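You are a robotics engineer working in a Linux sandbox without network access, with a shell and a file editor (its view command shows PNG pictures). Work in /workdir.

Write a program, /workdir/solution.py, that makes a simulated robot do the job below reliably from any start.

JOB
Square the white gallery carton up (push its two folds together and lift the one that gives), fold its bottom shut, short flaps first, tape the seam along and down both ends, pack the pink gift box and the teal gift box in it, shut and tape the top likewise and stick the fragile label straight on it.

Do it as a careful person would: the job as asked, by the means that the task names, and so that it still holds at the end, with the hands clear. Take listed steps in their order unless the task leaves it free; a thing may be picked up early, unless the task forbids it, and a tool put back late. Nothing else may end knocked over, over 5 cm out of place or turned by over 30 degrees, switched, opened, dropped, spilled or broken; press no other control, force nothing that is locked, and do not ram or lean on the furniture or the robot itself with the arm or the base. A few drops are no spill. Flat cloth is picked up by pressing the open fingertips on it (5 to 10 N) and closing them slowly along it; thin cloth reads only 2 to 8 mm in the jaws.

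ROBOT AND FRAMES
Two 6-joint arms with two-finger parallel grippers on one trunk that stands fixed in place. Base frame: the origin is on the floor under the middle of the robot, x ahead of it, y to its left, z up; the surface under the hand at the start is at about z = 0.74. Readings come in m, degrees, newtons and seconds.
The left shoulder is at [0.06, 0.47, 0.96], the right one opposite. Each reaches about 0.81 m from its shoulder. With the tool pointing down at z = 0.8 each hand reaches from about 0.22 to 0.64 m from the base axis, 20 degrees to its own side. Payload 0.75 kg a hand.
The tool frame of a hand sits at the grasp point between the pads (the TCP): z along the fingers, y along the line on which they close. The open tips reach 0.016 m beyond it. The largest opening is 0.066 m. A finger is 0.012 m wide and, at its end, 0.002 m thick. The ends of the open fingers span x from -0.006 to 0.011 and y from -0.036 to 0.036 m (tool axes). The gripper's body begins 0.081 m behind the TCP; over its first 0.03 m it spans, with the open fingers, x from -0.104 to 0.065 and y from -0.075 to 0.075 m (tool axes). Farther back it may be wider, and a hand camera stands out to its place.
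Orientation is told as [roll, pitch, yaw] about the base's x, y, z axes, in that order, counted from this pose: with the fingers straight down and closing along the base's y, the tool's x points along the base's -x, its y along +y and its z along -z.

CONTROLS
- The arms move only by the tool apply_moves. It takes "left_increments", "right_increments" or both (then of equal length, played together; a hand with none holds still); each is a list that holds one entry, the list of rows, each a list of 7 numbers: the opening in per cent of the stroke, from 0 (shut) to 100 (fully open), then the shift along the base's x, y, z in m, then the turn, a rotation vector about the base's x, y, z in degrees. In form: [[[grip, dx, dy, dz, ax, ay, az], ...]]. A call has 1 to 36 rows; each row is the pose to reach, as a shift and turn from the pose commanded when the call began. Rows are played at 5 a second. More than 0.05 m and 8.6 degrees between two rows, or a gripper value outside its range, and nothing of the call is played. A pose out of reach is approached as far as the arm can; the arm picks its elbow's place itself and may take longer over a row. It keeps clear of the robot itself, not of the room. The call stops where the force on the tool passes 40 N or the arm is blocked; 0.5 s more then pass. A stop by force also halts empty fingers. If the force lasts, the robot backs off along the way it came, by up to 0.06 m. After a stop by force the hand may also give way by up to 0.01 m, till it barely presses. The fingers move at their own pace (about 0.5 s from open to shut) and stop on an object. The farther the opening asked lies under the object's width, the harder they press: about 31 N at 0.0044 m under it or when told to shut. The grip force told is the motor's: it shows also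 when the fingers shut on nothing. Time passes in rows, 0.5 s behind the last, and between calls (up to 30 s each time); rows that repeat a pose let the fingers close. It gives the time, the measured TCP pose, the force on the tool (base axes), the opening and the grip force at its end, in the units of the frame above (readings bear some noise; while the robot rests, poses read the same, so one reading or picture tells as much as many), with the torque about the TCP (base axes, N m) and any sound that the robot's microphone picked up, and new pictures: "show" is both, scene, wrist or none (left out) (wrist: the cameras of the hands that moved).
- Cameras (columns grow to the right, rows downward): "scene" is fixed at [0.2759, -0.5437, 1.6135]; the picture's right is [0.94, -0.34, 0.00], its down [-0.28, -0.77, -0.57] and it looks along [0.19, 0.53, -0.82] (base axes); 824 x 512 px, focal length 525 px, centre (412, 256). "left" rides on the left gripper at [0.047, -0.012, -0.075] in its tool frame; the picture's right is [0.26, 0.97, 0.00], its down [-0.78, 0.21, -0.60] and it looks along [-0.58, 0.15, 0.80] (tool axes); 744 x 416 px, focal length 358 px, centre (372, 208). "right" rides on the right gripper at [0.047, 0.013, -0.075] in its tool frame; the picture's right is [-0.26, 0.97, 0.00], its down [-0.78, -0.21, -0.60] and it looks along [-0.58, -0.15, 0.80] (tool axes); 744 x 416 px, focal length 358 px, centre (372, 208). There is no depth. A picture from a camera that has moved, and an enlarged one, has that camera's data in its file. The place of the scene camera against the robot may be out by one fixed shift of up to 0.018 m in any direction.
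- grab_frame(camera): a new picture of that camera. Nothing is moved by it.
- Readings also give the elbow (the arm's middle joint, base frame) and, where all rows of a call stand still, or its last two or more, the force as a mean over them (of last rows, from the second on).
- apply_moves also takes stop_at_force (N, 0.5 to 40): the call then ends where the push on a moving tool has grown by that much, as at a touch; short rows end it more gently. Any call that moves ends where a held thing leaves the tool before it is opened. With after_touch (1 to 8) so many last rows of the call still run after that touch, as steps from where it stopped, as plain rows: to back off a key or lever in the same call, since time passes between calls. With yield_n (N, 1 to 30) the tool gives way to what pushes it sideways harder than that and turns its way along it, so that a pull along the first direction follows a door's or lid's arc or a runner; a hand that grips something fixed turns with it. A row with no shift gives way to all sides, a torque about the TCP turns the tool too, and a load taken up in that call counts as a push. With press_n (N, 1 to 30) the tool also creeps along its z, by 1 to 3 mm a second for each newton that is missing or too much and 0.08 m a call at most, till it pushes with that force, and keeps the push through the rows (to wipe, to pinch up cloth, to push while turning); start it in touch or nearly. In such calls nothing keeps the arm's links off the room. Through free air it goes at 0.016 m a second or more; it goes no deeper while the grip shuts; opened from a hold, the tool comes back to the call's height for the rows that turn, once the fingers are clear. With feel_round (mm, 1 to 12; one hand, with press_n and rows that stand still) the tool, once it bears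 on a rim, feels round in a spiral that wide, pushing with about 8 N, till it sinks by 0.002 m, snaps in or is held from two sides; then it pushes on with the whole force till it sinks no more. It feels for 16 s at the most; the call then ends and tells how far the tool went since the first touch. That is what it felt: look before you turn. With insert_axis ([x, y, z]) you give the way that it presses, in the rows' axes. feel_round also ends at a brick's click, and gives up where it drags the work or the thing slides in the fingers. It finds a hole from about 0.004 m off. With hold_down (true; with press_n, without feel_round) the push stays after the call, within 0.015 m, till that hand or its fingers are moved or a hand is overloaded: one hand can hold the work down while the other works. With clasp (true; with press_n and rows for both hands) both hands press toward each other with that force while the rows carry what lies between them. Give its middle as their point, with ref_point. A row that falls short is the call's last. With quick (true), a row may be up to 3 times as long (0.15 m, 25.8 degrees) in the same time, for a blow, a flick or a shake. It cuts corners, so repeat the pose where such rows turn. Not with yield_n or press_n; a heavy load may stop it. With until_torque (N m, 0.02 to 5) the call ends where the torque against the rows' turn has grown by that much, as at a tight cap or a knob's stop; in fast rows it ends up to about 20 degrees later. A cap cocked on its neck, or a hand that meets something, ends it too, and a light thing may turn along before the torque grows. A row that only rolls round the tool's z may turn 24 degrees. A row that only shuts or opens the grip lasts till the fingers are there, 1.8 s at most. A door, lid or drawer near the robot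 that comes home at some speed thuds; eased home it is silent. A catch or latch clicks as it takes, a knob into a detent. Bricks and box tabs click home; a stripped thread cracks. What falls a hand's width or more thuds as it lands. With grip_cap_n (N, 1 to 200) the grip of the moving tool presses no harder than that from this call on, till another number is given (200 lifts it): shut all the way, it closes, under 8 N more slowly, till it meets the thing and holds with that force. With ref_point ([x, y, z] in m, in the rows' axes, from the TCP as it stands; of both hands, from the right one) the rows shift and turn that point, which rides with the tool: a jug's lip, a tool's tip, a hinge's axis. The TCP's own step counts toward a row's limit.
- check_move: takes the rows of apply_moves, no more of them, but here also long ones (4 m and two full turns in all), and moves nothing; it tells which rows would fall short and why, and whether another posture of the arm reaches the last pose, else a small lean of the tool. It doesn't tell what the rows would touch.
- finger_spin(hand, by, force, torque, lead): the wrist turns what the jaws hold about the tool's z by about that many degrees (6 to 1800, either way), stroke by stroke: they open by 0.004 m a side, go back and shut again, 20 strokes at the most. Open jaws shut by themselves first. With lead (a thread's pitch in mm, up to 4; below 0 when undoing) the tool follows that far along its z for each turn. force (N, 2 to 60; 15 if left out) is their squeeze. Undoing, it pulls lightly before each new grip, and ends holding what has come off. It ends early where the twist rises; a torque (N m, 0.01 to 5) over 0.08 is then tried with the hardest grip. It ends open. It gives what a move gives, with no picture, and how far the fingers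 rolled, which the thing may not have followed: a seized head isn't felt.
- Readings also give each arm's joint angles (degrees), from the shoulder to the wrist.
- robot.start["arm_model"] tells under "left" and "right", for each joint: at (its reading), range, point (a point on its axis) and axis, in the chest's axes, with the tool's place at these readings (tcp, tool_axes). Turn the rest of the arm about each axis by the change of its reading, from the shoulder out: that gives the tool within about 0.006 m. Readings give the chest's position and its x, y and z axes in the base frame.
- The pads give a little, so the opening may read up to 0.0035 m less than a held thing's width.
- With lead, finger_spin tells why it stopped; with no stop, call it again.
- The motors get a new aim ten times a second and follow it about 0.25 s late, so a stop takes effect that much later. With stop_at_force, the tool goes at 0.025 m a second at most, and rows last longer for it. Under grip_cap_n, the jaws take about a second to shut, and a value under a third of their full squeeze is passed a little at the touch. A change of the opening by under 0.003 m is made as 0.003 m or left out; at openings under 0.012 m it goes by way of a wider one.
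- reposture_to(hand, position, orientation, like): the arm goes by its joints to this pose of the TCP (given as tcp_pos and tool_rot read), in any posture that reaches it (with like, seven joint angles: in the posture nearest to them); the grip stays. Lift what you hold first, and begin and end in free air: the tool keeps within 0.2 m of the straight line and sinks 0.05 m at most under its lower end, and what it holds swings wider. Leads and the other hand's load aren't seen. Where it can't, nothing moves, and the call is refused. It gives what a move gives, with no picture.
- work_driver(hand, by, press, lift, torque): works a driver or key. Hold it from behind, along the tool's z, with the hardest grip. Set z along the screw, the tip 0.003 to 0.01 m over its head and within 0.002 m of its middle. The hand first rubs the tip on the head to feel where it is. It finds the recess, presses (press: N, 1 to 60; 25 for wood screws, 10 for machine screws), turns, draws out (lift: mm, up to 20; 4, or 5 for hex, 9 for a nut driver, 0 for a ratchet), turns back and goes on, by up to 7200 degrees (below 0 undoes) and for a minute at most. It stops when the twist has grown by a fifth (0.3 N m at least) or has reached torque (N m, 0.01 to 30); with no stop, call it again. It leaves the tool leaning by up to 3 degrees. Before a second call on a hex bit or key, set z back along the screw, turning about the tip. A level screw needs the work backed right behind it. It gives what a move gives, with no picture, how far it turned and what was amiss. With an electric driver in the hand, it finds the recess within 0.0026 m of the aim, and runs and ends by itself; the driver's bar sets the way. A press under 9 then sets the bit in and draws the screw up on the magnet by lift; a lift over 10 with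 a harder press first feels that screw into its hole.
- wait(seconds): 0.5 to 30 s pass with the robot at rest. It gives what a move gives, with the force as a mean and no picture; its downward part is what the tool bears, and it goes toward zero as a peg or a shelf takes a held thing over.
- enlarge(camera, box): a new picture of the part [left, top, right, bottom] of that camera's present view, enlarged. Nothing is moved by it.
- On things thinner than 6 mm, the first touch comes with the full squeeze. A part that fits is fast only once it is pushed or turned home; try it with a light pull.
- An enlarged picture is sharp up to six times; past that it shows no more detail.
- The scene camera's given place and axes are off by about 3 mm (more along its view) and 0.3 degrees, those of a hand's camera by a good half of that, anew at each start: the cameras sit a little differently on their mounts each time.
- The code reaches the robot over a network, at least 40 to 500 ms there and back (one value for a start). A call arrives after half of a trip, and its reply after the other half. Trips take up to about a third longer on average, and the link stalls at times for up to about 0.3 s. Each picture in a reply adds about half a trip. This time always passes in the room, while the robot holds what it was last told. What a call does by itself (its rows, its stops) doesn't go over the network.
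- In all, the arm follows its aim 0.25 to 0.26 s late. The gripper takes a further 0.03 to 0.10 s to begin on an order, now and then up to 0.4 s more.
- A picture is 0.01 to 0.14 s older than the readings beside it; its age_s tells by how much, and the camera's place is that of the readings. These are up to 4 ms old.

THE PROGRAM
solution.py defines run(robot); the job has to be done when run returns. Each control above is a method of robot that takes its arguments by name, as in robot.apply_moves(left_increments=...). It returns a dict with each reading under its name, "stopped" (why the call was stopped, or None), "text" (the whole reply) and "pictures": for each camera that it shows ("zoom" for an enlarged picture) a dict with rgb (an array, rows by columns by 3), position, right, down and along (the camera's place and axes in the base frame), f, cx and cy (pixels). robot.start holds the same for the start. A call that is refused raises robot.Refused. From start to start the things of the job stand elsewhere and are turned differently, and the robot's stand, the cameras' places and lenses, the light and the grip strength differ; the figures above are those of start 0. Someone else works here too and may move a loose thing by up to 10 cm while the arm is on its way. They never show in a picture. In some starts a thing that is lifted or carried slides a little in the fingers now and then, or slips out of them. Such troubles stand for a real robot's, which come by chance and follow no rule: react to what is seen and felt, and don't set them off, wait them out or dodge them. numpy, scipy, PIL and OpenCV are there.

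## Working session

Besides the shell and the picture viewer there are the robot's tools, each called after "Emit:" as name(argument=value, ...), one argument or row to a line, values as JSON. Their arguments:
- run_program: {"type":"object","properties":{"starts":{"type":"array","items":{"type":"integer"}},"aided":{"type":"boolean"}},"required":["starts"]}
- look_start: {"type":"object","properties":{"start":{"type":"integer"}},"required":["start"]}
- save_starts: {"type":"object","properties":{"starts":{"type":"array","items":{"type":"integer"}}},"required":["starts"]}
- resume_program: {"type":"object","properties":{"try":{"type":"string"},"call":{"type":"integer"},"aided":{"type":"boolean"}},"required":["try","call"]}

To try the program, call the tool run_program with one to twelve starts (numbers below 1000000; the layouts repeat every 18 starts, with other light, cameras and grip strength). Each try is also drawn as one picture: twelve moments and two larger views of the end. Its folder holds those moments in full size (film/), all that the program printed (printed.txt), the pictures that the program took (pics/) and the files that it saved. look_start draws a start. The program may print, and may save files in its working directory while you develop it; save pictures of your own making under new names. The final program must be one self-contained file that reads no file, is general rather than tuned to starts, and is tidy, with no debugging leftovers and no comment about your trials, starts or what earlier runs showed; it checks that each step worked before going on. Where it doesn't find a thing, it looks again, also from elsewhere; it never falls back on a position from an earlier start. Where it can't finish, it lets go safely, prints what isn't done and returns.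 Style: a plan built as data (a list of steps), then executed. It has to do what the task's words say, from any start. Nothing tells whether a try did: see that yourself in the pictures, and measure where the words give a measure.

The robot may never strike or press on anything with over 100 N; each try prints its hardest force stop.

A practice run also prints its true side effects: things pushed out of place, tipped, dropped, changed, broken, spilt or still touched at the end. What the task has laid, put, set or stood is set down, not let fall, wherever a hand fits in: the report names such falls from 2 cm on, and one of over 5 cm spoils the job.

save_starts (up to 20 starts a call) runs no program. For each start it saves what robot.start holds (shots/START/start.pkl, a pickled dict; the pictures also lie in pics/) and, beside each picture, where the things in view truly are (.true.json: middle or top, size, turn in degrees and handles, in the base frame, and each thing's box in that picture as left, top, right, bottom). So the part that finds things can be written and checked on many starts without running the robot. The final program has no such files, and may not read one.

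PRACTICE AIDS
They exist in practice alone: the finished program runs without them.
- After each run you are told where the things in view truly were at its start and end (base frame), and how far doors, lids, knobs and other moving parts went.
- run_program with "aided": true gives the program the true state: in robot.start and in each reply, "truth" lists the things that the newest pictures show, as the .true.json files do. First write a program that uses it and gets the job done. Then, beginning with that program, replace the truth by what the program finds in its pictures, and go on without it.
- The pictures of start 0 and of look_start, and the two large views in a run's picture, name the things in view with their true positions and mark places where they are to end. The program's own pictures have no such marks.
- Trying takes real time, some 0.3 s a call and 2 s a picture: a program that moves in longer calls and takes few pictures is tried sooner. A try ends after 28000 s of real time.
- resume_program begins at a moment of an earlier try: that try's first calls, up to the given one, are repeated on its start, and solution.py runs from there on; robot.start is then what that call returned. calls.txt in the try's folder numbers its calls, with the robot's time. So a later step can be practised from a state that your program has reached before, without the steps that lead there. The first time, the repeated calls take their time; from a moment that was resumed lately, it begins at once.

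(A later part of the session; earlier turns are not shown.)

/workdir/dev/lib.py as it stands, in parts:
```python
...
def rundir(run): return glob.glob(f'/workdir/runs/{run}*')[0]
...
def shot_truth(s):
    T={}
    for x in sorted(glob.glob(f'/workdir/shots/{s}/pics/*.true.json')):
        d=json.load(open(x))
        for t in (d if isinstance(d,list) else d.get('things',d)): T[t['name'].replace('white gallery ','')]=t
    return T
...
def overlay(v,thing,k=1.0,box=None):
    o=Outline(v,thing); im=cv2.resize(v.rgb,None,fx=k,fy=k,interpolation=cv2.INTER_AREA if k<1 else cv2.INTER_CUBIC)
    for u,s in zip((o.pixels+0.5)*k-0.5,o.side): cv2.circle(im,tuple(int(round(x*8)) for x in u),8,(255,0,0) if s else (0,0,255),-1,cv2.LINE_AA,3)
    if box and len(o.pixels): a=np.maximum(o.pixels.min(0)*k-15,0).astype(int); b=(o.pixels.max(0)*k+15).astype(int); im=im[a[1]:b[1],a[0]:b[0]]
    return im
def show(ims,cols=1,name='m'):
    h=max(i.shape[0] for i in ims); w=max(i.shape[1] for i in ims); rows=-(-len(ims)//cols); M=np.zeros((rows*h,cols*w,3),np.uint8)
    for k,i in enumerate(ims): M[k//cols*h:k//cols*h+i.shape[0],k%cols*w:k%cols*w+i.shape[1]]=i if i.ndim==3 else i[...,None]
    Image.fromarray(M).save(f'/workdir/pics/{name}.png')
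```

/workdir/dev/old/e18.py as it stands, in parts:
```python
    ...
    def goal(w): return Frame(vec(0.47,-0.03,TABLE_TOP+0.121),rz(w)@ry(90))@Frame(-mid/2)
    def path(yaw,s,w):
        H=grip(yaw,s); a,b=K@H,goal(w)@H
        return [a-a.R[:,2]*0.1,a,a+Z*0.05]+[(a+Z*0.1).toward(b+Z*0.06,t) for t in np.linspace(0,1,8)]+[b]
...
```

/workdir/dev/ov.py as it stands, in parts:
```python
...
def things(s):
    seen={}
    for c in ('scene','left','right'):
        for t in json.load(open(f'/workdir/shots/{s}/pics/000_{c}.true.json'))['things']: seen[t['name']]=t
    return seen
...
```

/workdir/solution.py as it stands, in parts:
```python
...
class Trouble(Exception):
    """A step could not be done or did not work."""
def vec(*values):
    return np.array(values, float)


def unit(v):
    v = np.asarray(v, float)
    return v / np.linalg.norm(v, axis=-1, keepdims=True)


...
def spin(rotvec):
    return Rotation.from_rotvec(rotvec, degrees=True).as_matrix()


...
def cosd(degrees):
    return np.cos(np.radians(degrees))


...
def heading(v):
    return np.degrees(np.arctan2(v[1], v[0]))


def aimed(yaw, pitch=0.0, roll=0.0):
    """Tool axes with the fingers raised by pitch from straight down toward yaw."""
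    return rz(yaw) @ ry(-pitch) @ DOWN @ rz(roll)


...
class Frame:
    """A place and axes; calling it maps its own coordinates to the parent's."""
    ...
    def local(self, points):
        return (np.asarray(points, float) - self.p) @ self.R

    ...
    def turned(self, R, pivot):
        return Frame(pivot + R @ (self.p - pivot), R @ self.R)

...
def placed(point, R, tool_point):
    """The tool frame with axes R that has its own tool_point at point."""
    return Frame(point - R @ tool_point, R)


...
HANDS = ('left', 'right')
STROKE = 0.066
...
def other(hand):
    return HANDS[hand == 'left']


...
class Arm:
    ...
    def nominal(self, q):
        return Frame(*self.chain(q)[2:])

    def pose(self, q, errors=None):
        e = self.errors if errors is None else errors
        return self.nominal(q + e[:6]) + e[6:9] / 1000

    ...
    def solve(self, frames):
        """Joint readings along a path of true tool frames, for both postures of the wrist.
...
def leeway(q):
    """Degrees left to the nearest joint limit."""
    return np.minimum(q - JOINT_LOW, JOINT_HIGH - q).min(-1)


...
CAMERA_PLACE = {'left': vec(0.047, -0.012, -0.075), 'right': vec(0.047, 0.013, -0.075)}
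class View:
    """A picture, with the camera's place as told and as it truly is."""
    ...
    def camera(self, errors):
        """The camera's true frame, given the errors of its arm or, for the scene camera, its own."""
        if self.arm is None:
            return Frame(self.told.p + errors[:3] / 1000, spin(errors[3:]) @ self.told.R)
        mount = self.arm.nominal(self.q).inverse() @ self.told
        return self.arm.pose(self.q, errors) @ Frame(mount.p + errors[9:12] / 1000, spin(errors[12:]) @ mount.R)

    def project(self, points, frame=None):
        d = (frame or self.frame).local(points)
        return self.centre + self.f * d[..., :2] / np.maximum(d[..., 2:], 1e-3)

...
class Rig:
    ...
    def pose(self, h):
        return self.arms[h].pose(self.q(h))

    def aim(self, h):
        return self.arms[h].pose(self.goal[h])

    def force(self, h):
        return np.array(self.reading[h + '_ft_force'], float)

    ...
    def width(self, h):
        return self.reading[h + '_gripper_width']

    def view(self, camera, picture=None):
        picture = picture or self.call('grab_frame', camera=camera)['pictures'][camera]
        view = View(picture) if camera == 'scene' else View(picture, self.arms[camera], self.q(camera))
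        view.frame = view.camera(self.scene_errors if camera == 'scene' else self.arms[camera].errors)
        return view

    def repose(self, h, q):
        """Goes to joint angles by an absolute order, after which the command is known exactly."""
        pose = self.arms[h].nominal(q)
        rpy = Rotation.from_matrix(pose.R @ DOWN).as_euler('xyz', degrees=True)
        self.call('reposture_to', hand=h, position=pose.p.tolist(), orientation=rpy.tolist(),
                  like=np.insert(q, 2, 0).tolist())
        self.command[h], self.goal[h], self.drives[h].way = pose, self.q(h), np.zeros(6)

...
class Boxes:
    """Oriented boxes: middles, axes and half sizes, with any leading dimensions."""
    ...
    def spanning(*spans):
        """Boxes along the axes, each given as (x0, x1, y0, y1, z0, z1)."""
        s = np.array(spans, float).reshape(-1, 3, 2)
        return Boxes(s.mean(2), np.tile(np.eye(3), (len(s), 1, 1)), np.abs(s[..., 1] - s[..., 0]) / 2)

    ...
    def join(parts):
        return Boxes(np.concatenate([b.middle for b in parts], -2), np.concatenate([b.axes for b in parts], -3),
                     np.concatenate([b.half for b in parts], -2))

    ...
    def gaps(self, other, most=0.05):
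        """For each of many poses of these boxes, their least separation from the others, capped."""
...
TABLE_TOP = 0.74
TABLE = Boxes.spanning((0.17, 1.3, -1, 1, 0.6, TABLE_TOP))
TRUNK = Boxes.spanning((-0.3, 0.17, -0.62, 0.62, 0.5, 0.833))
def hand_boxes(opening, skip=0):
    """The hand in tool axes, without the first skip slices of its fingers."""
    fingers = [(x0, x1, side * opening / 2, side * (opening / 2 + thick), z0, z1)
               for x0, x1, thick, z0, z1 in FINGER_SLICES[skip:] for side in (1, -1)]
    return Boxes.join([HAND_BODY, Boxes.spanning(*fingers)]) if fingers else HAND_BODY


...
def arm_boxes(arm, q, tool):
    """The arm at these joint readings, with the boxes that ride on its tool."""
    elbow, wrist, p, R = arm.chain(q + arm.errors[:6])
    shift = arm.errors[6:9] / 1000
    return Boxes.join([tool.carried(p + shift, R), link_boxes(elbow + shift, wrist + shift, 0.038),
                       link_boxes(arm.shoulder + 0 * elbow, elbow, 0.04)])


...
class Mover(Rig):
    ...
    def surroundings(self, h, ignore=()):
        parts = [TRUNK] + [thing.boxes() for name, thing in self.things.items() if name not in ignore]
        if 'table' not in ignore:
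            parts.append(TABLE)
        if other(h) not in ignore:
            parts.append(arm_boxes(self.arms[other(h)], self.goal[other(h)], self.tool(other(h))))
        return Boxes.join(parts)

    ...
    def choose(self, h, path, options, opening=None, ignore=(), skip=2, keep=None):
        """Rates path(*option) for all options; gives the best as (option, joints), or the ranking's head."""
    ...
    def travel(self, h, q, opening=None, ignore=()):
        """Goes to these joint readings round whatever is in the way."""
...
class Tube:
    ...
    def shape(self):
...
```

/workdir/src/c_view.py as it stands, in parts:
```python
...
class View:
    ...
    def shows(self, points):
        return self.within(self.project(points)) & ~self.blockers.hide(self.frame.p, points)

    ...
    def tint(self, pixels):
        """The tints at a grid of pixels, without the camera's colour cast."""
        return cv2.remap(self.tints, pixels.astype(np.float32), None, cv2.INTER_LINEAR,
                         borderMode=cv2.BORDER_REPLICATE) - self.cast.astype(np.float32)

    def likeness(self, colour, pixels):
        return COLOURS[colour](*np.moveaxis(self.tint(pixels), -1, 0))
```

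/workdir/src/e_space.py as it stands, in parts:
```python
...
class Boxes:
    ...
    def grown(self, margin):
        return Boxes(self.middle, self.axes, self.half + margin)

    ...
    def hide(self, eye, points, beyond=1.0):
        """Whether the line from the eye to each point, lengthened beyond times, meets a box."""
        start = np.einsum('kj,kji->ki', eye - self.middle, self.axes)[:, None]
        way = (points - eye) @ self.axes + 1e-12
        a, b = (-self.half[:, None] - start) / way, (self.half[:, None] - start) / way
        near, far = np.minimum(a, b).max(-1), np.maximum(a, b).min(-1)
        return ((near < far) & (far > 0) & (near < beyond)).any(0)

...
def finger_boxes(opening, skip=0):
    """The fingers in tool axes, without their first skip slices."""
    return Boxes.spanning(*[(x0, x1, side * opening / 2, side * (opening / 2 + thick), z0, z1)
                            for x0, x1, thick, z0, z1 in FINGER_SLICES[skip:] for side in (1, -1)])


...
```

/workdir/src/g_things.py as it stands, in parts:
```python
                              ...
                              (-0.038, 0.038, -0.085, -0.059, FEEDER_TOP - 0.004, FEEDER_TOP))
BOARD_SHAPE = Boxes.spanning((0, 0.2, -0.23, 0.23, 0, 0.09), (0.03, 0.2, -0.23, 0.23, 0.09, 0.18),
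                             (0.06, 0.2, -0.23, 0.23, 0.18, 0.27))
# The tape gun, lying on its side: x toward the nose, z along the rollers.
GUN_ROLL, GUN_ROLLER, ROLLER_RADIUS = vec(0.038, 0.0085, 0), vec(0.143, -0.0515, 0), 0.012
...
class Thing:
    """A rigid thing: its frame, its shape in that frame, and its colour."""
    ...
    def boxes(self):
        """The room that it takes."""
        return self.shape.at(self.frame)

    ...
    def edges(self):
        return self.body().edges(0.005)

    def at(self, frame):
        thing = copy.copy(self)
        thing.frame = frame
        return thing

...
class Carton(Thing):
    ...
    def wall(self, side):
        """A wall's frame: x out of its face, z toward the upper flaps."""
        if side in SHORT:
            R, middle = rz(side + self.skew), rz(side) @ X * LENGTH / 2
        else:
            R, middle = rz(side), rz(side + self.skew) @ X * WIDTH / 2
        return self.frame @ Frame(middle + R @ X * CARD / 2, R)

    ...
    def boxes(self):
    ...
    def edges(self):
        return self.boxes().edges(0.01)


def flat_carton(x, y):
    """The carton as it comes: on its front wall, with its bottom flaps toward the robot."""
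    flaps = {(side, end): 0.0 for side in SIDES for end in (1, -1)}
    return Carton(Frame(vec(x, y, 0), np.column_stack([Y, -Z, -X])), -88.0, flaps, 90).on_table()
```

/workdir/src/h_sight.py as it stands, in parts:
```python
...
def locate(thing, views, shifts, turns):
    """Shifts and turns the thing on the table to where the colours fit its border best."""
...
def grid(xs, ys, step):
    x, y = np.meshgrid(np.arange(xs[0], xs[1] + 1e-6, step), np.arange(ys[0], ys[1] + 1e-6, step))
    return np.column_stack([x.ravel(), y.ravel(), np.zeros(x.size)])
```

```bash
cd /workdir; cat > src/i_eyes.py <<'E'
# ----------------------------------------------------------------- looking

RESTS = [vec(waist, lean, elbow, 0, 180 - lean - elbow, 0) for lean, elbow in ((-15, 125), (-25, 105))
         for waist in range(-50, 71, 20)]
ERROR_SPREAD = np.r_[[1, 1, 1, 3, 3, 4], [4] * 3, [2] * 3, [0.2] * 3]
SCENE_SPREAD = np.r_[[10] * 3, [0.4] * 3]
SURE = 0.7    # the share of a thing's border that has to be borne out


def looking(h, point, yaw, pitch, roll, distance):
    """The tool frame from which the hand's camera sees the point clear of the fingers."""
    gaze = unit(vec(-0.66, 0.1 if h == 'left' else -0.1, 0.75))
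    return placed(point, aimed(yaw, pitch, roll), CAMERA_PLACE[h] + distance * gaze)


class Eyes(Mover):
    """Takes pictures, and keeps the things' places and the robot's own errors up to date."""

    def __init__(self, robot):
        super().__init__(robot)
        self.casts = {}

    def own_boxes(self, h, q=None):
        return arm_boxes(self.arms[h], self.q(h) if q is None else q, self.tool(h))

    def picture(self, camera, name=None, points=None):
        """A view for finding the named thing; the scene camera's is enlarged round the points."""
        picture = None
        if camera == 'scene' and points is not None:
            pixels, size = self.overview.project(points), np.array(self.overview.rgb.shape[1::-1])
            middle, half = (pixels.min(0) + pixels.max(0)) / 2, np.ptp(pixels, axis=0) / 2 + 0.05 * self.overview.f
            half = np.minimum(max(half / size) * size, size / 2)
            middle = np.clip(middle, half, size - half)
            box = np.r_[middle - half, middle + half].astype(int).tolist()
            picture = self.call('enlarge', camera='scene', box=box)['pictures']['zoom']
        view = self.view(camera, picture)
        parts = [thing.boxes() for other_name, thing in self.things.items() if other_name not in (name, 'clutter')]
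        for h in HANDS:
            if h == camera:
                parts.append(finger_boxes(self.width(h)).at(self.pose(h)))
            else:
                parts.append(arm_boxes(self.arms[h], self.q(h), hand_boxes(self.width(h))).grown(0.003))
        view.blockers, view.cast = Boxes.join(parts), self.casts.get(camera, np.zeros(3))
        return view

    def clear_view(self, points, hands=HANDS):
        """Takes out of the scene camera's way whichever of these arms hides the points."""
        points = points[::max(1, len(points) // 150)]
        for h in hands:
            def hidden(q):
                return self.own_boxes(h, q).grown(0.01).hide(self.overview.frame.p, points).mean()
            if hidden(self.goal[h]) > 0.06:
                self.rest(h, hidden)

    def rest(self, h, cost=lambda q: 0):
        rests = np.array(RESTS)
        free = rests[arm_boxes(self.arms[h], rests, self.tool(h)).gaps(self.surroundings(h), 0.04) > 0.03]
        if not len(free):
            raise Trouble(f'there is no place for the {h} arm to wait')
        self.travel(h, min(free, key=lambda q: cost(q) + abs(q[0] - min(self.goal[h][0], 30)) / 3000))

    def lookouts(self, h, point, distances, steepest=0, flattest=50):
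        """Joint angles from which the hand's camera sees the point, the handiest first."""
        def a_look(*option):
            return [looking(h, point, *option)]
        options = [(yaw, pitch, roll, distance) for distance in distances for roll in (0, 60, -60, 120, -120, 180)
                   for pitch in (0, -20, 25, 50) for yaw in range(-90, 91, 30)]
        options = [o for o in options
                   if cosd(flattest) <= unit(a_look(*o)[0](CAMERA_PLACE[h]) - point)[2] <= cosd(steepest)]
        return [q[0] for score, _, q, _ in self.choose(h, a_look, options, skip=0, keep=len(options)) if score > 0.5]

    def look(self, h, name, point, distance=0.26, rank=0):
        """Moves the hand to where its camera sees the point, and takes a picture."""
        postures = self.lookouts(h, point, [distance], flattest=40)
        self.travel(h, postures[min(3 * rank, len(postures) - 1)], STROKE if self.loads[h] is None else None)
        self.call('wait', seconds=0.5)
        return self.picture(h, name)

    def sight(self, view, carton, spread, reaches):
        """The outline of the flat carton in a view whose camera may be out by this much, or None."""
        middle = carton.frame.p + grid((-0.08, 0.08), (-0.12, 0.12), 0.01)
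        middle = middle[view.shows(middle)]
        if len(middle) < 30:
            return None
        view.cast = view.cast + np.median(view.tint(view.project(middle)[None])[0], 0) * vec(0, 1, 1)
        _, outlines, borne = fit(lambda p: carton.at(carton.frame.turned(spin(p[:3]), view.frame.p) + p[3:]),
                                 np.repeat(spread, 3), [view], reaches)
        return outlines[0] if borne > SURE else None

    def adjust(self, carton, outlines):
        """Finds the errors of arms and cameras, and the carton's place, that explain its outlines."""
        spread = np.r_[ERROR_SPREAD, ERROR_SPREAD, SCENE_SPREAD, 0.02, 0.02, 3]
        points = carton.frame.local(carton.edges()[0])

        def parts(x):
            x = x * spread
            return {'left': x[:15], 'right': x[15:30], None: x[30:36]}, carton.moved(*x[36:])

        def misses(x):
            errors, moved = parts(x)
            offsets = [o.offsets(moved.frame(points), o.view.camera(errors[o.view.arm and o.view.arm.name]))[o.sharp]
                       * np.sqrt(20 / o.sharp.sum()) / 0.0004 for o in outlines]
            return np.concatenate(offsets + [x])

        solution = least_squares(misses, np.zeros(len(spread)), loss='soft_l1', f_scale=3)
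        errors, moved = parts(solution.x)
        for h in HANDS:
            self.arms[h].errors = errors[h]
        self.scene_errors = errors[None]
        self.overview.frame = self.overview.camera(self.scene_errors)
        return moved

    def calibrate(self):
        """Looks at the flat carton from all sides with all cameras. Tells whether it lay still meanwhile."""
        carton, outlines = self.things['carton'], []

        def from_above():
            self.clear_view(carton.edges()[0])
            return self.sight(self.picture('scene', 'carton', carton.edges()[0]), carton, (0.4, 0.012), (0.03, 0.012, 0.005))

        first = from_above()
        for h in HANDS:
            postures, visited = np.array(self.lookouts(h, carton.frame.p, (0.3, 0.22))), []
            good = []
            while len(good) < 6 and len(visited) < 12:
                apart = np.min([np.linalg.norm((postures - q) * vec(2, 1.5, 1.5, 1, 1.5, 0.8), axis=1)
                                for q in visited], axis=0) if visited else -np.arange(len(postures))
                visited.append(postures[np.argmax(apart)])
                self.travel(h, visited[-1], STROKE)
                self.call('wait', seconds=0.6)
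                outline = self.sight(self.picture(h, 'carton'), carton, (4, 0.008), (0.07, 0.03, 0.012, 0.005, 0.003))
                if outline is not None:
                    good.append(outline)
            if len(good) < 5:
                return False
            self.casts[h] = np.median([o.view.cast for o in good], 0)
            outlines += good
            self.rest(h)
        last = from_above()
        if first is None or last is None:
            return False
        common, i, j = np.intersect1d(first.index, last.index, return_indices=True)
        if np.median(np.linalg.norm(first.points[i] - last.points[j], axis=1)) > 0.004:
            return False
        self.casts['scene'] = last.view.cast
        self.things['carton'] = self.adjust(carton, outlines + [first, last])
        return True

    def find_flat_carton(self):
        table = grid((0.3, 0.7), (-0.45, 0.35), 0.02) + Z * TABLE_TOP
        self.clear_view(table)
        view = self.picture('scene', 'carton')
        table = table[view.shows(table)]
        wood = np.median(view.tint(view.project(table)[None])[0], 0)
        view.cast = self.casts['scene'] = view.cast + (wood - vec(0, 0.33, 0.04)) * vec(0, 1, 1)
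        rough = locate(flat_carton(0.47, -0.1), [view], grid((-0.2, 0.2), (-0.35, 0.35), 0.008), range(-30, 31, 5))
        carton, _, borne = fit(lambda p: rough.moved(*p), (0.01, 0.01, 4), [view])
        if borne < 0.5:
            raise Trouble('the flat carton was not found')
        self.things['carton'] = carton
        behind = np.arange(carton.frame.p[0] + 0.15, 0.95, 0.005)
        strips = np.stack(np.broadcast_arrays(behind[:, None], carton.frame.p[1] + np.linspace(-0.2, 0.2, 41), TABLE_TOP), -1)
        white = view.likeness('white', view.project(strips)).mean(1) > 0.25
        self.things.setdefault('board', Thing(Frame(vec(behind[np.argmax(np.r_[white[:-1], True])], 0, TABLE_TOP)), BOARD_SHAPE))


E
python3 - <<'E'
p='/workdir/src/g_things.py'; s=open(p).read()
a=s.index('BOARD_SHAPE'); b=s.index('# The tape gun')
s=s[:a]+'''BOARD_SHAPE = Boxes.spanning(*[(0.03 * k, 0.3, -1, 1, 0.09 * k, 0.09 * k + 0.09) for k in range(3)])
CLUTTER_SHAPE = Boxes.spanning((0.2, 1, -1, 1, 0, 0.11))    # where things may stand that are not yet found
'''+s[b:]
open(p,'w').write(s)
E
cat > dev/dev3.py <<'E'
import os, glob, pickle, builtins, time
def print(*a):
    with open('log.txt','a') as f: f.write(' '.join(str(x) for x in a)+'\n')
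np.set_printoptions(suppress=True,linewidth=200)
class _P(pickle.Pickler):
    def reducer_override(s,o):
        if isinstance(o,type) and globals().get(o.__name__) is o and o.__module__ not in('builtins',) and not o.__module__.startswith(('numpy','scipy')): return eval,(f'__import__("builtins")._G["{o.__name__}"]',)
        return NotImplemented
builtins._G=globals()
def _get(s): d={k:v for k,v in s.__dict__.items() if k!='tints'}; d['rgb']=cv2.imencode('.jpg',s.rgb,[cv2.IMWRITE_JPEG_QUALITY,97,cv2.IMWRITE_JPEG_SAMPLING_FACTOR,cv2.IMWRITE_JPEG_SAMPLING_FACTOR_444])[1]; return d
def _set(s,d): s.__dict__.update(d); s.rgb=cv2.imdecode(d['rgb'],1)
View.__getstate__=_get; View.__setstate__=_set
def dump(o,path):
    os.makedirs(os.path.dirname(path),exist_ok=True)
    with open(path,'wb') as f: _P(f).dump(o)
def mm(v): return (np.asarray(v)*1000).round().astype(int)
_Base=globals().get('Job',Eyes)
class Dev(_Base):
    def __init__(s,robot):
        super().__init__(robot); s.n=0; s.truth={}; s.t0=time.time(); s.dry=type(robot).__name__=='R'
        if globals().get('RESUME'):
            d=pickle.load(open(glob.glob(f'/workdir/runs/{RESUME[0]}*')[0]+f'/st/{RESUME[1]}.pkl','rb')); d.pop('dry',0); d.pop('t0',0); s.__dict__.update(d)
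        s.note(robot.start)
    def note(s,r):
        for t in r.get('truth') or []: s.truth[t['name'].replace('white gallery ','')]={**t,'n':s.n}
    def save(s):
        if s.dry: return
        d={k:v for k,v in s.__dict__.items() if k!='robot'}; d['reading']={k:v for k,v in s.reading.items() if k!='pictures'}; dump(d,f'st/{s.n}.pkl')
    def call(s,name,**k):
        r=super().call(name,**k); s.n+=1; s.note(r)
        extra=[l for l in r.get('text','').split('\n') if l and not l.startswith(('time','left_','right_','chest','left joints','right joints','stopped in','stops so far'))]
        if extra and name not in('grab_frame','enlarge'): print('  TEXT',s.n,str(extra)[:150])
        if r.get('stopped'): print('  STOP',s.n,r['stopped'][:110])
        return r
    def picture(s,camera,name=None,points=None):
        v=super().picture(camera,name,points)
        if not s.dry: dump(dict(view=v,name=name,camera=camera,truth=s.truth,things=s.things,pose={h:s.pose(h) for h in HANDS}),f'v/{s.n:04}.pkl')
        return v
    def st(s,*hs):
        for h in hs or HANDS:
            print(f"  [{s.n}] t={s.reading['time']:.0f} {h[0]} p{s.pose(h).p.round(4)} e{mm(s.pose(h).p-s.aim(h).p)} F{s.force(h)} w{s.width(h)} g{s.reading[h+'_gripper_force']}")
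def why(g,h,frames,opening,ignore=(),skip=2):
    "prints what limits a path"
    tool=g.tool(h,opening,skip)
    parts={'trunk':TRUNK,'table':TABLE,**{n:t.boxes() for n,t in g.things.items() if n not in ignore}}
    if other(h) not in ignore: parts['other']=arm_boxes(g.arms[other(h)],g.goal[other(h)],g.tool(other(h)))
    for q in g.arms[h].solve(frames):
        print(' leeway',leeway(q).round().tolist(),'q4',q[:,4].round().tolist(),'q2min',q[:,2].min().round())
        if np.isfinite(q).all() and leeway(q).min()>-10:
            b=arm_boxes(g.arms[h],q,tool)
            for n,p in parts.items():
                d=b.gaps(p,0.02)
                if d.min()<0.015: print('   ',n,(d*1000).round().tolist())
def run(robot):
    g=Dev(robot)
    try: experiment(g)
    except Trouble as e:
        import traceback; print('TROUBLE',e,[f'{f.name}:{f.lineno}' for f in traceback.extract_tb(e.__traceback__)][1:])
    g.save(); print('end call',g.n,'real',round(time.time()-g.t0),'cpu',round(time.process_time()))
E
cat > dev/mk <<'E'
#!/bin/bash
# mk file [try call] : builds solution.py with the dev layer
cd /workdir; cat src/[a-y]_*.py dev/dev3.py > solution.py
if [ -n "$2" ]; then echo "RESUME=('$2',$3)" >> solution.py; fi
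cat $1 >> solution.py; python3 -m py_compile solution.py && echo built
E
cat > dev/x1.py <<'E'
def experiment(g):
    for h in HANDS: g.repose(h,g.q(h))
    g.overview=g.view('scene',g.robot.start['pictures']['scene'])
    g.things['clutter']=Thing(Frame(Z*TABLE_TOP),CLUTTER_SHAPE)
    g.find_flat_carton(); print('board',g.things['board'].frame.p,g.things['carton'].wall(90).p)
    for k in range(2):
        if g.calibrate(): break
        print('again'); g.find_flat_carton()
    C=g.things['carton']; print(g.n,'carton',mm(C.wall(270).p-g.truth['carton back wall']['centre']),heading(C.frame.R[:,0]).round(2),g.truth['carton back wall'].get('yaw'))
    for h in HANDS: print(h,g.arms[h].errors.round(1))
    print(g.scene_errors.round(1)); g.save()
    P=C.frame.p+vec(0.03,-0.35,0.02)
    g.look('right','gun',P,0.36); g.look('right','gun',P,0.26,1); g.rest('right')
    P=C.frame.p+vec(0.0,0.33,0.02); pts=P+grid((-0.17,0.2),(-0.1,0.1),0.02)
    g.look('left','pink',P,0.36); g.clear_view(pts); g.picture('scene','pink',pts)
    print({k:(t['centre'],t['yaw']) for k,t in g.truth.items() if 'carton ' not in k})
E
dev/mk dev/x1.py; cat > dev/t.py <<'E'
exec(open('/workdir/dev/lib.py').read())
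class Rb: pass
for s in (1,3,7):
    st=pickle.load(open(f'/workdir/shots/{s}/start.pkl','rb')); b=Rb(); b.start=st; g=Eyes(b); T=shot_truth(s)
    g.things['clutter']=Thing(Frame(Z*TABLE_TOP),CLUTTER_SHAPE); c=np.array(T['carton back wall']['centre']); g.things['board']=Thing(Frame(vec(c[0]+0.24,0,TABLE_TOP)),BOARD_SHAPE)
    for h in HANDS:
        g.goal[other(h)]=RESTS[2]; t0=time.time()
        postures=np.array(g.lookouts(h,c+vec(0,0.07,0),(0.3,0.22))); visited=[]
        while len(visited)<6:
            apart = np.min([np.linalg.norm((postures - q) * vec(2, 1.5, 1.5, 1, 1.5, 0.8), axis=1) for q in visited], axis=0) if visited else -np.arange(len(postures))
            visited.append(postures[np.argmax(apart)])
        print(s,h,len(postures),round(time.time()-t0,1),np.array(visited).round().astype(int).tolist())
print([g.arms['left'].nominal(q).p.round(2) for q in RESTS[2::7]])
E
python3 dev/t.py
```

```text
builtTraceback (most recent call last):
  File "/workdir/dev/t.py", line 11, in <module>
    visited.append(postures[np.argmax(apart)])
                            ~~~~~~~~~^^^^^^^
    return _wrapfunc(a, 'argmax', axis=axis, out=out, **kwds)
    return bound(*args, **kwds)
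ValueError: attempt to get argmax of an empty sequence
```

```bash
cd /workdir; python3 - <<'E'
p='/workdir/src/i_eyes.py'; s=open(p).read()
s=s.replace('''postures, visited = np.array(self.lookouts(h, carton.frame.p, (0.3, 0.22))), []
            good = []''','''postures = np.array(self.lookouts(h, carton.frame.p + Y * 0.05 * self.arms[h].side, (0.3, 0.23, 0.38), 58))
            visited, good = [], []''')
s=s.replace("def lookouts(self, h, point, distances, steepest=0, flattest=50):","def lookouts(self, h, point, distances, flattest):")
s=s.replace('''        options = [o for o in options
                   if cosd(flattest) <= unit(a_look(*o)[0](CAMERA_PLACE[h]) - point)[2] <= cosd(steepest)]
        return [q[0] for score, _, q, _ in self.choose(h, a_look, options, skip=0, keep=len(options)) if score > 0.5]''','''        options = [o for o in options if unit(a_look(*o)[0](CAMERA_PLACE[h]) - point)[2] >= cosd(flattest)]
        ranking = self.choose(h, a_look, options, skip=0, keep=len(options))
        return [q[0] for score, _, q, _ in ranking if score > 0.6 * ranking[0][0]]''')
s=s.replace("self.lookouts(h, point, [distance], flattest=40)","self.lookouts(h, point, [distance], 45)")
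open(p,'w').write(s)
E
sed -i 's/g.lookouts(h,c+vec(0,0.07,0),(0.3,0.22))/g.lookouts(h,c+vec(0,0.07+0.05*g.arms[h].side,0),(0.3,0.23,0.38),58)/' dev/t.py; python3 dev/t.py; dev/mk dev/x1.py
```

```text
1 left 8 0.1 [[53, 51, 51, 42, 43, 61], [48, 32, 79, -35, 24, -75], [43, 45, 49, 20, 82, -19], [67, 36, 72, -54, 61, -30], [72, 51, 42, -6, 63, 74], [57, 32, 76, 17, 52, 19]]
1 right 158 0.2 [[20, 5, 116, 0, 59, -10], [34, 48, 44, 157, -77, 8], [3, 40, 61, -157, -66, -4], [52, 45, 49, -50, 81, -152], [41, 36, 52, -17, 73, 163], [-19, 8, 117, 68, 39, 141]]
3 left 76 0.2 [[64, 33, 73, 0, 75, 34], [82, 41, 56, 134, -57, 9], [26, 22, 95, -122, -31, -17], [40, 48, 46, 10, 63, -143], [51, 25, 88, 23, 19, 152], [62, 34, 86, -61, 27, -100]]
3 right 158 0.2 [[38, 5, 116, 0, 59, -22], [28, 49, 43, -162, -79, -4], [57, 41, 57, 158, -69, 3], [7, 46, 54, 51, 78, 147], [32, 50, 40, -10, 108, -90], [78, 40, 63, -25, 73, 144]]
7 left 76 0.2 [[55, 27, 82, 0, 71, -5], [82, 41, 56, 134, -57, 9], [26, 22, 95, -122, -31, -17], [51, 25, 88, 23, 19, 152], [40, 48, 46, 10, 63, -143], [84, 46, 52, -22, 69, 120]]
7 right 158 0.2 [[38, 5, 116, 0, 59, -22], [28, 49, 43, -162, -79, -4], [57, 41, 57, 158, -69, 3], [7, 46, 54, 51, 78, 147], [32, 50, 40, -10, 108, -90], [78, 40, 63, -25, 73, 144]]
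[array([0.32, 0.52, 0.96]), array([0.28, 0.51, 1.11])]
built
```

Emit:
run_program(
  starts=[1,2,5,6],
  aided=true,
)

```text
start 1: the program ran to its end; ended at 129 s after 58 calls; force stops 0; side effects: none; picture: runs/077_start1/film.png
truly, at the start (base frame, m): pink gift box middle [0.409, 0.09, 0.757], turned -75.0 degrees; white gallery carton inside top [0.475, -0.17, 0.813], turned -90.0 degrees; teal gift box middle [0.528, 0.114, 0.757], turned -74.0 degrees; fragile label middle [0.648, 0.107, 0.815], turned -89.0 degrees; white gallery carton front bottom flap middle [0.434, -0.17, 0.742], turned to 0.0 degrees (shut 90.0, open 0.0); white gallery carton left bottom flap middle [0.438, -0.14, 0.748], turned to 0.0 degrees (shut 90.0, open 0.0); white gallery carton back bottom flap middle [0.434, -0.31, 0.751], turned to 0.0 degrees (shut 90.0, open 0.0); white gallery carton right bottom flap middle [0.438, -0.34, 0.744], turned to -0.0 degrees (shut 90.0, open 0.0); white gallery carton left wall middle [0.52, -0.14, 0.748], turned to 2.0 degrees (shut 90.0, open 0.0); white gallery carton back wall middle [0.52, -0.31, 0.751], turned to 178.0 degrees (shut 90.0, open 0.0); white gallery carton right wall middle [0.52, -0.34, 0.744], turned to 2.0 degrees (shut 90.0, open 0.0); white gallery carton left top flap middle [0.602, -0.14, 0.748], turned to 0.0 degrees (shut 90.0, open 0.0); white gallery carton front top flap middle [0.606, -0.17, 0.742], turned to 0.0 degrees (shut 90.0, open 0.0); white gallery carton back top flap middle [0.606, -0.31, 0.751], turned to 0.0 degrees (shut 90.0, open 0.0); white gallery carton right top flap middle [0.602, -0.34, 0.744], turned to -0.0 degrees (shut 90.0, open 0.0)
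truly, at the end (base frame, m): white gallery carton middle [0.52, -0.17, 0.742], turned -90.0 degrees; pink gift box middle [0.409, 0.09, 0.757], turned -75.0 degrees; white gallery carton inside top [0.475, -0.17, 0.813], turned -90.0 degrees; teal gift box middle [0.528, 0.114, 0.757], turned -74.0 degrees; fragile label middle [0.648, 0.107, 0.815], turned -89.0 degrees; white gallery carton right bottom flap middle [0.438, -0.34, 0.744], turned to -0.0 degrees (shut 90.0, open 0.0); white gallery carton back bottom flap middle [0.434, -0.31, 0.751], turned to 0.0 degrees (shut 90.0, open 0.0); red tape gun middle [0.547, -0.597, 0.769], turned -5.0 degrees; white gallery carton right wall middle [0.52, -0.34, 0.744], turned to 2.0 degrees (shut 90.0, open 0.0); white gallery carton back wall middle [0.52, -0.31, 0.751], turned to 178.0 degrees (shut 90.0, open 0.0); label feeder middle [0.674, 0.107, 0.777], turned -89.0 degrees; white gallery carton right top flap middle [0.602, -0.34, 0.744], turned to -0.0 degrees (shut 90.0, open 0.0); white gallery carton back top flap middle [0.606, -0.31, 0.751], turned to 0.0 degrees (shut 90.0, open 0.0); white gallery carton front bottom flap middle [0.434, -0.17, 0.742], turned to 0.0 degrees (shut 90.0, open 0.0); white gallery carton left bottom flap middle [0.438, -0.14, 0.748], turned to 0.0 degrees (shut 90.0, open 0.0)
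truly, parts that move: white gallery carton front bottom flap turns from 90 (shut) to 0 (open) degrees: 0 at the start, 0 to 0 on the way, 0 at the end; white gallery carton left bottom flap turns from 90 (shut) to 0 (open) degrees: 0 at the start, 0 to 0 on the way, 0 at the end; white gallery carton back bottom flap turns from 90 (shut) to 0 (open) degrees: 0 at the start, 0 to 0 on the way, 0 at the end; white gallery carton right bottom flap turns from 90 (shut) to 0 (open) degrees: -0 at the start, -0 to -0 on the way, -0 at the end; white gallery carton left wall turns from 90 (shut) to 0 (open) degrees: 2 at the start, 2 to 2 on the way, 2 at the end; white gallery carton back wall turns from 90 (shut) to 0 (open) degrees: 178 at the start, 178 to 178 on the way, 178 at the end; white gallery carton right wall turns from 90 (shut) to 0 (open) degrees: 2 at the start, 2 to 2 on the way, 2 at the end; white gallery carton left top flap turns from 90 (shut) to 0 (open) degrees: 0 at the start, 0 to 0 on the way, 0 at the end

start 2: the program ran to its end; ended at 148 s after 75 calls; force stops 0; side effects: none; picture: runs/077_start2/film.png
truly, at the start (base frame, m): white gallery carton middle [0.52, -0.12, 0.742], turned -90.0 degrees; pink gift box middle [0.408, 0.117, 0.757], turned -95.0 degrees; white gallery carton inside top [0.475, -0.12, 0.813], turned -90.0 degrees; teal gift box middle [0.548, 0.159, 0.757], turned -75.0 degrees; fragile label middle [0.647, 0.14, 0.815], turned -91.0 degrees; white gallery carton left bottom flap middle [0.438, -0.09, 0.748], turned to 0.0 degrees (shut 90.0, open 0.0); white gallery carton front bottom flap middle [0.434, -0.12, 0.742], turned to 0.0 degrees (shut 90.0, open 0.0); white gallery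 carton back bottom flap middle [0.434, -0.26, 0.751], turned to 0.0 degrees (shut 90.0, open 0.0); white gallery carton left wall middle [0.52, -0.09, 0.748], turned to 2.0 degrees (shut 90.0, open 0.0); white gallery carton back wall middle [0.52, -0.26, 0.751], turned to 178.0 degrees (shut 90.0, open 0.0); white gallery carton left top flap middle [0.602, -0.09, 0.748], turned to 0.0 degrees (shut 90.0, open 0.0); white gallery carton front top flap middle [0.606, -0.12, 0.742], turned to 0.0 degrees (shut 90.0, open 0.0); white gallery carton back top flap middle [0.606, -0.26, 0.751], turned to 0.0 degrees (shut 90.0, open 0.0)
truly, at the end (base frame, m): white gallery carton middle [0.52, -0.12, 0.742], turned -90.0 degrees; pink gift box middle [0.408, 0.117, 0.757], turned -95.0 degrees; white gallery carton inside top [0.475, -0.12, 0.813], turned -90.0 degrees; teal gift box middle [0.548, 0.159, 0.757], turned -75.0 degrees; fragile label middle [0.647, 0.14, 0.815], turned -91.0 degrees; red tape gun middle [0.558, -0.536, 0.769], turned 1.0 degrees; white gallery carton right bottom flap middle [0.438, -0.29, 0.744], turned to -0.0 degrees (shut 90.0, open 0.0); white gallery carton back bottom flap middle [0.434, -0.26, 0.751], turned to 0.0 degrees (shut 90.0, open 0.0); white gallery carton back wall middle [0.52, -0.26, 0.751], turned to 178.0 degrees (shut 90.0, open 0.0); white gallery carton back top flap middle [0.606, -0.26, 0.751], turned to 0.0 degrees (shut 90.0, open 0.0)
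truly, parts that move: white gallery carton left bottom flap turns from 90 (shut) to 0 (open) degrees: 0 at the start, 0 to 0 on the way, 0 at the end; white gallery carton front bottom flap turns from 90 (shut) to 0 (open) degrees: 0 at the start, 0 to 0 on the way, 0 at the end; white gallery carton back bottom flap turns from 90 (shut) to 0 (open) degrees: 0 at the start, 0 to 0 on the way, 0 at the end; white gallery carton left wall turns from 90 (shut) to 0 (open) degrees: 2 at the start, 2 to 2 on the way, 2 at the end; white gallery carton back wall turns from 90 (shut) to 0 (open) degrees: 178 at the start, 178 to 178 on the way, 178 at the end; white gallery carton left top flap turns from 90 (shut) to 0 (open) degrees: 0 at the start, 0 to 0 on the way, 0 at the end; white gallery carton front top flap turns from 90 (shut) to 0 (open) degrees: 0 at the start, 0 to 0 on the way, 0 at the end; white gallery carton back top flap turns from 90 (shut) to 0 (open) degrees: 0 at the start, 0 to 0 on the way, 0 at the end

start 5: the program ran to its end; ended at 177 s after 65 calls; force stops 0; side effects: none; picture: runs/077_start5/film.png
truly, at the start (base frame, m): white gallery carton middle [0.42, -0.12, 0.742], turned -90.0 degrees; pink gift box middle [0.33, 0.139, 0.757], turned -87.0 degrees; white gallery carton inside top [0.375, -0.12, 0.813], turned -90.0 degrees; teal gift box middle [0.414, 0.127, 0.757], turned -99.0 degrees; fragile label middle [0.522, 0.158, 0.815], turned -79.0 degrees; white gallery carton left bottom flap middle [0.338, -0.09, 0.748], turned to 0.0 degrees (shut 90.0, open 0.0); white gallery carton front bottom flap middle [0.334, -0.12, 0.742], turned to 0.0 degrees (shut 90.0, open 0.0); white gallery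 carton left wall middle [0.42, -0.09, 0.748], turned to 2.0 degrees (shut 90.0, open 0.0); white gallery carton back bottom flap middle [0.334, -0.26, 0.751], turned to 0.0 degrees (shut 90.0, open 0.0); white gallery carton back wall middle [0.42, -0.26, 0.751], turned to 178.0 degrees (shut 90.0, open 0.0); white gallery carton left top flap middle [0.502, -0.09, 0.748], turned to 0.0 degrees (shut 90.0, open 0.0); white gallery carton front top flap middle [0.506, -0.12, 0.742], turned to 0.0 degrees (shut 90.0, open 0.0); label feeder middle [0.548, 0.163, 0.777], turned -79.0 degrees; white gallery carton back top flap middle [0.506, -0.26, 0.751], turned to 0.0 degrees (shut 90.0, open 0.0)
truly, at the end (base frame, m): white gallery carton middle [0.42, -0.12, 0.742], turned -90.0 degrees; pink gift box middle [0.33, 0.139, 0.757], turned -87.0 degrees; white gallery carton inside top [0.375, -0.12, 0.813], turned -90.0 degrees; teal gift box middle [0.414, 0.127, 0.757], turned -99.0 degrees; fragile label middle [0.522, 0.158, 0.815], turned -79.0 degrees; white gallery carton right bottom flap middle [0.338, -0.29, 0.744], turned to -0.0 degrees (shut 90.0, open 0.0); white gallery carton back bottom flap middle [0.334, -0.26, 0.751], turned to 0.0 degrees (shut 90.0, open 0.0); red tape gun middle [0.462, -0.505, 0.769], turned -2.0 degrees; white gallery carton right wall middle [0.42, -0.29, 0.744], turned to 2.0 degrees (shut 90.0, open 0.0); white gallery carton back wall middle [0.42, -0.26, 0.751], turned to 178.0 degrees (shut 90.0, open 0.0); white gallery carton right top flap middle [0.502, -0.29, 0.744], turned to -0.0 degrees (shut 90.0, open 0.0); white gallery carton back top flap middle [0.506, -0.26, 0.751], turned to 0.0 degrees (shut 90.0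, open 0.0); white gallery carton front bottom flap middle [0.334, -0.12, 0.742], turned to 0.0 degrees (shut 90.0, open 0.0); white gallery carton left bottom flap middle [0.338, -0.09, 0.748], turned to 0.0 degrees (shut 90.0, open 0.0); white gallery carton left wall middle [0.42, -0.09, 0.748], turned to 2.0 degrees (shut 90.0, open 0.0); white gallery carton front top flap middle [0.506, -0.12, 0.742], turned to 0.0 degrees (shut 90.0, open 0.0)
truly, parts that move: white gallery carton left bottom flap turns from 90 (shut) to 0 (open) degrees: 0 at the start, 0 to 0 on the way, 0 at the end; white gallery carton front bottom flap turns from 90 (shut) to 0 (open) degrees: 0 at the start, 0 to 0 on the way, 0 at the end; white gallery carton left wall turns from 90 (shut) to 0 (open) degrees: 2 at the start, 2 to 2 on the way, 2 at the end; white gallery carton back bottom flap turns from 90 (shut) to 0 (open) degrees: 0 at the start, 0 to 0 on the way, 0 at the end; white gallery carton back wall turns from 90 (shut) to 0 (open) degrees: 178 at the start, 178 to 178 on the way, 178 at the end; white gallery carton left top flap turns from 90 (shut) to 0 (open) degrees: 0 at the start, 0 to 0 on the way, 0 at the end; white gallery carton front top flap turns from 90 (shut) to 0 (open) degrees: 0 at the start, 0 to 0 on the way, 0 at the end; white gallery carton back top flap turns from 90 (shut) to 0 (open) degrees: 0 at the start, 0 to 0 on the way, 0 at the end

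start 6: the program ran to its end; ended at 159 s after 62 calls; force stops 0; side effects: none; picture: runs/077_start6/film.png
truly, at the start (base frame, m): white gallery carton middle [0.47, -0.02, 0.742], turned -90.0 degrees; pink gift box middle [0.379, 0.22, 0.757], turned -93.0 degrees; white gallery carton inside top [0.425, -0.02, 0.813], turned -90.0 degrees; teal gift box middle [0.473, 0.229, 0.757], turned -105.0 degrees; fragile label middle [0.585, 0.26, 0.815], turned -93.0 degrees; white gallery carton front bottom flap middle [0.384, -0.02, 0.742], turned to 0.0 degrees (shut 90.0, open 0.0); white gallery carton left bottom flap middle [0.388, 0.01, 0.748], turned to 0.0 degrees (shut 90.0, open 0.0); white gallery carton back bottom flap middle [0.384, -0.16, 0.751], turned to 0.0 degrees (shut 90.0, open 0.0); label feeder middle [0.611, 0.259, 0.777], turned -93.0 degrees; white gallery carton right bottom flap middle [0.388, -0.19, 0.744], turned to -0.0 degrees (shut 90.0, open 0.0); white gallery carton left wall middle [0.47, 0.01, 0.748], turned to 2.0 degrees (shut 90.0, open 0.0); white gallery carton back wall middle [0.47, -0.16, 0.751], turned to 178.0 degrees (shut 90.0, open 0.0); white gallery carton right wall middle [0.47, -0.19, 0.744], turned to 2.0 degrees (shut 90.0, open 0.0); white gallery carton left top flap middle [0.552, 0.01, 0.748], turned to 0.0 degrees (shut 90.0, open 0.0); white gallery carton front top flap middle [0.556, -0.02, 0.742], turned to 0.0 degrees (shut 90.0, open 0.0); white gallery carton back top flap middle [0.556, -0.16, 0.751], turned to 0.0 degrees (shut 90.0, open 0.0)
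truly, at the end (base frame, m): white gallery carton middle [0.47, -0.02, 0.742], turned -90.0 degrees; pink gift box middle [0.379, 0.22, 0.757], turned -93.0 degrees; white gallery carton inside top [0.425, -0.02, 0.813], turned -90.0 degrees; teal gift box middle [0.473, 0.229, 0.757], turned -105.0 degrees; fragile label middle [0.585, 0.26, 0.815], turned -93.0 degrees; white gallery carton right bottom flap middle [0.388, -0.19, 0.744], turned to -0.0 degrees (shut 90.0, open 0.0); white gallery carton back bottom flap middle [0.384, -0.16, 0.751], turned to 0.0 degrees (shut 90.0, open 0.0); white gallery carton right wall middle [0.47, -0.19, 0.744], turned to 2.0 degrees (shut 90.0, open 0.0); red tape gun middle [0.503, -0.453, 0.769], turned 10.0 degrees; white gallery carton back wall middle [0.47, -0.16, 0.751], turned to 178.0 degrees (shut 90.0, open 0.0); label feeder middle [0.611, 0.259, 0.777], turned -93.0 degrees; white gallery carton right top flap middle [0.552, -0.19, 0.744], turned to -0.0 degrees (shut 90.0, open 0.0); white gallery carton left bottom flap middle [0.388, 0.01, 0.748], turned to 0.0 degrees (shut 90.0, open 0.0); white gallery carton back top flap middle [0.556, -0.16, 0.751], turned to 0.0 degrees (shut 90.0, open 0.0); white gallery carton front bottom flap middle [0.384, -0.02, 0.742], turned to 0.0 degrees (shut 90.0, open 0.0); white gallery carton left wall middle [0.47, 0.01, 0.748], turned to 2.0 degrees (shut 90.0, open 0.0)
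truly, parts that move: white gallery carton front bottom flap turns from 90 (shut) to 0 (open) degrees: 0 at the start, 0 to 0 on the way, 0 at the end; white gallery carton left bottom flap turns from 90 (shut) to 0 (open) degrees: 0 at the start, 0 to 0 on the way, 0 at the end; white gallery carton back bottom flap turns from 90 (shut) to 0 (open) degrees: 0 at the start, 0 to 0 on the way, 0 at the end; white gallery carton right bottom flap turns from 90 (shut) to 0 (open) degrees: -0 at the start, -0 to -0 on the way, -0 at the end; white gallery carton left wall turns from 90 (shut) to 0 (open) degrees: 2 at the start, 2 to 2 on the way, 2 at the end; white gallery carton back wall turns from 90 (shut) to 0 (open) degrees: 178 at the start, 178 to 178 on the way, 178 at the end; white gallery carton right wall turns from 90 (shut) to 0 (open) degrees: 2 at the start, 2 to 2 on the way, 2 at the end; white gallery carton left top flap turns from 90 (shut) to 0 (open) degrees: 0 at the start, 0 to 0 on the way, 0 at the end
```

```bash
cd /workdir; for d in $(ls -d runs/* | tail -4); do echo $d; cat $d/log.txt; done
```

```text
runs/077_start1
board [0.80392007 0.         0.74      ] [ 0.52398445 -0.1664039   0.74175   ]
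47 carton [-2  1 -1] 89.9 None
left [ 0.7 -0.3  0.  -1.4 -0.2 -0.2 -1.2  0.5 -4.1 -2.4  1.4  2.8  0.3  0.1 -0. ]
right [-0.3 -0.1 -0.2  1.6  1.5 -1.2  1.9 -1.7 -1.8  0.1  0.1  3.1 -0.  -0.1  0. ]
[ -3.2   7.8 -19.    0.    0.   -0. ]
{'pink gift box': ([0.409, 0.09, 0.757], -75.0), 'teal gift box': ([0.528, 0.114, 0.757], -74.0), 'fragile label': ([0.648, 0.107, 0.815], -89.0), 'label feeder': ([0.674, 0.107, 0.777], -89.0), 'carton': ([0.52, -0.17, 0.742], -90.0), 'red tape gun': ([0.547, -0.597, 0.769], -5.0)}
end call 58 real 93 cpu 6
runs/077_start2
board [0.78696721 0.         0.74      ] [ 0.52188486 -0.12556985  0.74175   ]
63 carton [-3 -3 -1] 89.83 None
left [ 0.4  0.4 -0.1 -0.3 -0.2 -5.  -1.4  0.4  5.3 -2.2 -1.2  6.2  0.1 -0.2  0. ]
right [ 0.  -0.   0.4 -1.1  1.   6.8  1.2  1.3  2.6 -1.2 -0.   2.   0.1  0.1  0. ]
[  2.3 -11.9 -13.3   0.   -0.1  -0.1]
{'carton': ([0.52, -0.12, 0.742], -90.0), 'pink gift box': ([0.408, 0.117, 0.757], -95.0), 'teal gift box': ([0.548, 0.159, 0.757], -75.0), 'fragile label': ([0.647, 0.14, 0.815], -91.0), 'label feeder': ([0.673, 0.14, 0.777], -91.0), 'red tape gun': ([0.558, -0.536, 0.769], 1.0)}
end call 75 real 107 cpu 7
runs/077_start5
board [0.68851837 0.         0.74      ] [ 0.42867616 -0.12030907  0.74175   ]
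53 carton [-6  4 -1] 90.0 None
left [ 0.7 -0.1  0.1 -4.1  3.1 -4.  -2.  -2.  -3.  -1.1  1.3 -0.6 -0.3 -0.1 -0. ]
right [-0.6 -0.1  0.4  1.9  2.   0.4  2.8  2.4  1.6 -2.7 -1.4  2.3  0.2 -0.1 -0. ]
[ -1.1  -3.3 -14.3  -0.4   0.4  -0.2]
{'carton': ([0.42, -0.12, 0.742], -90.0), 'pink gift box': ([0.33, 0.139, 0.757], -87.0), 'teal gift box': ([0.414, 0.127, 0.757], -99.0), 'fragile label': ([0.522, 0.158, 0.815], -79.0), 'label feeder': ([0.548, 0.163, 0.777], -79.0), 'red tape gun': ([0.462, -0.505, 0.769], -2.0)}
end call 65 real 123 cpu 7
runs/077_start6
board [0.73834959 0.         0.74      ] [ 0.46343672 -0.02200048  0.74175   ]
51 carton [ 0  0 -1] 89.93 None
left [ 1.6 -0.3 -0.4 -3.4 -0.7  0.7 -1.7  0.7 -5.3 -1.2  0.   2.4  0.6  0.1  0. ]
right [-0.7 -0.4  0.2  2.4 -0.3  0.8  0.3 -1.4 -2.3 -0.5  0.1  0.7  0.2  0.2 -0. ]
[  7.8   3.4 -18.9   0.3   0.1   0. ]
{'carton': ([0.47, -0.02, 0.742], -90.0), 'pink gift box': ([0.379, 0.22, 0.757], -93.0), 'teal gift box': ([0.473, 0.229, 0.757], -105.0), 'fragile label': ([0.585, 0.26, 0.815], -93.0), 'label feeder': ([0.611, 0.259, 0.777], -93.0), 'red tape gun': ([0.503, -0.453, 0.769], 10.0)}
end call 62 real 109 cpu 6
```

```bash
cd /workdir; cat >> dev/lib.py <<'E'
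def saved(run,cam=None,name=None):
    "the saved pictures of a run"
    for f in sorted(glob.glob(rundir(run)+'/v/*.pkl')):
        d=pickle.load(open(f,'rb')); d['n']=int(f[-8:-4])
        if cam in (None,d['camera']) and name in (None,d['name']): yield d
E
cat > dev/t.py <<'E'
exec(open('/workdir/dev/lib.py').read())
ims=[]
for run in ('077_start6','077_start5'):
    D=[d for d in saved(run,'scene','carton')]; d=D[1]; v=d['view']; C=d['things']['carton']
    E,o,q=fit(lambda p:C.at(C.frame.turned(spin(p[:3]),v.frame.p)+p[3:]),[.4,.4,.4,.012,.012,.012],[v],(0.03,0.012,0.005))
    print(run,v.rgb.shape,v.f,q,mm(E.frame.p-C.frame.p)); ims.append(overlay(v,E,2.2,1))
show(ims,2)
E
python3 dev/t.py
```

```text
077_start6 (512, 824, 3) 1063.1 1.0 [ 0 -6 15]
077_start5 (512, 824, 3) 1478.5 0.873015873015873 [-7 12 10]
```

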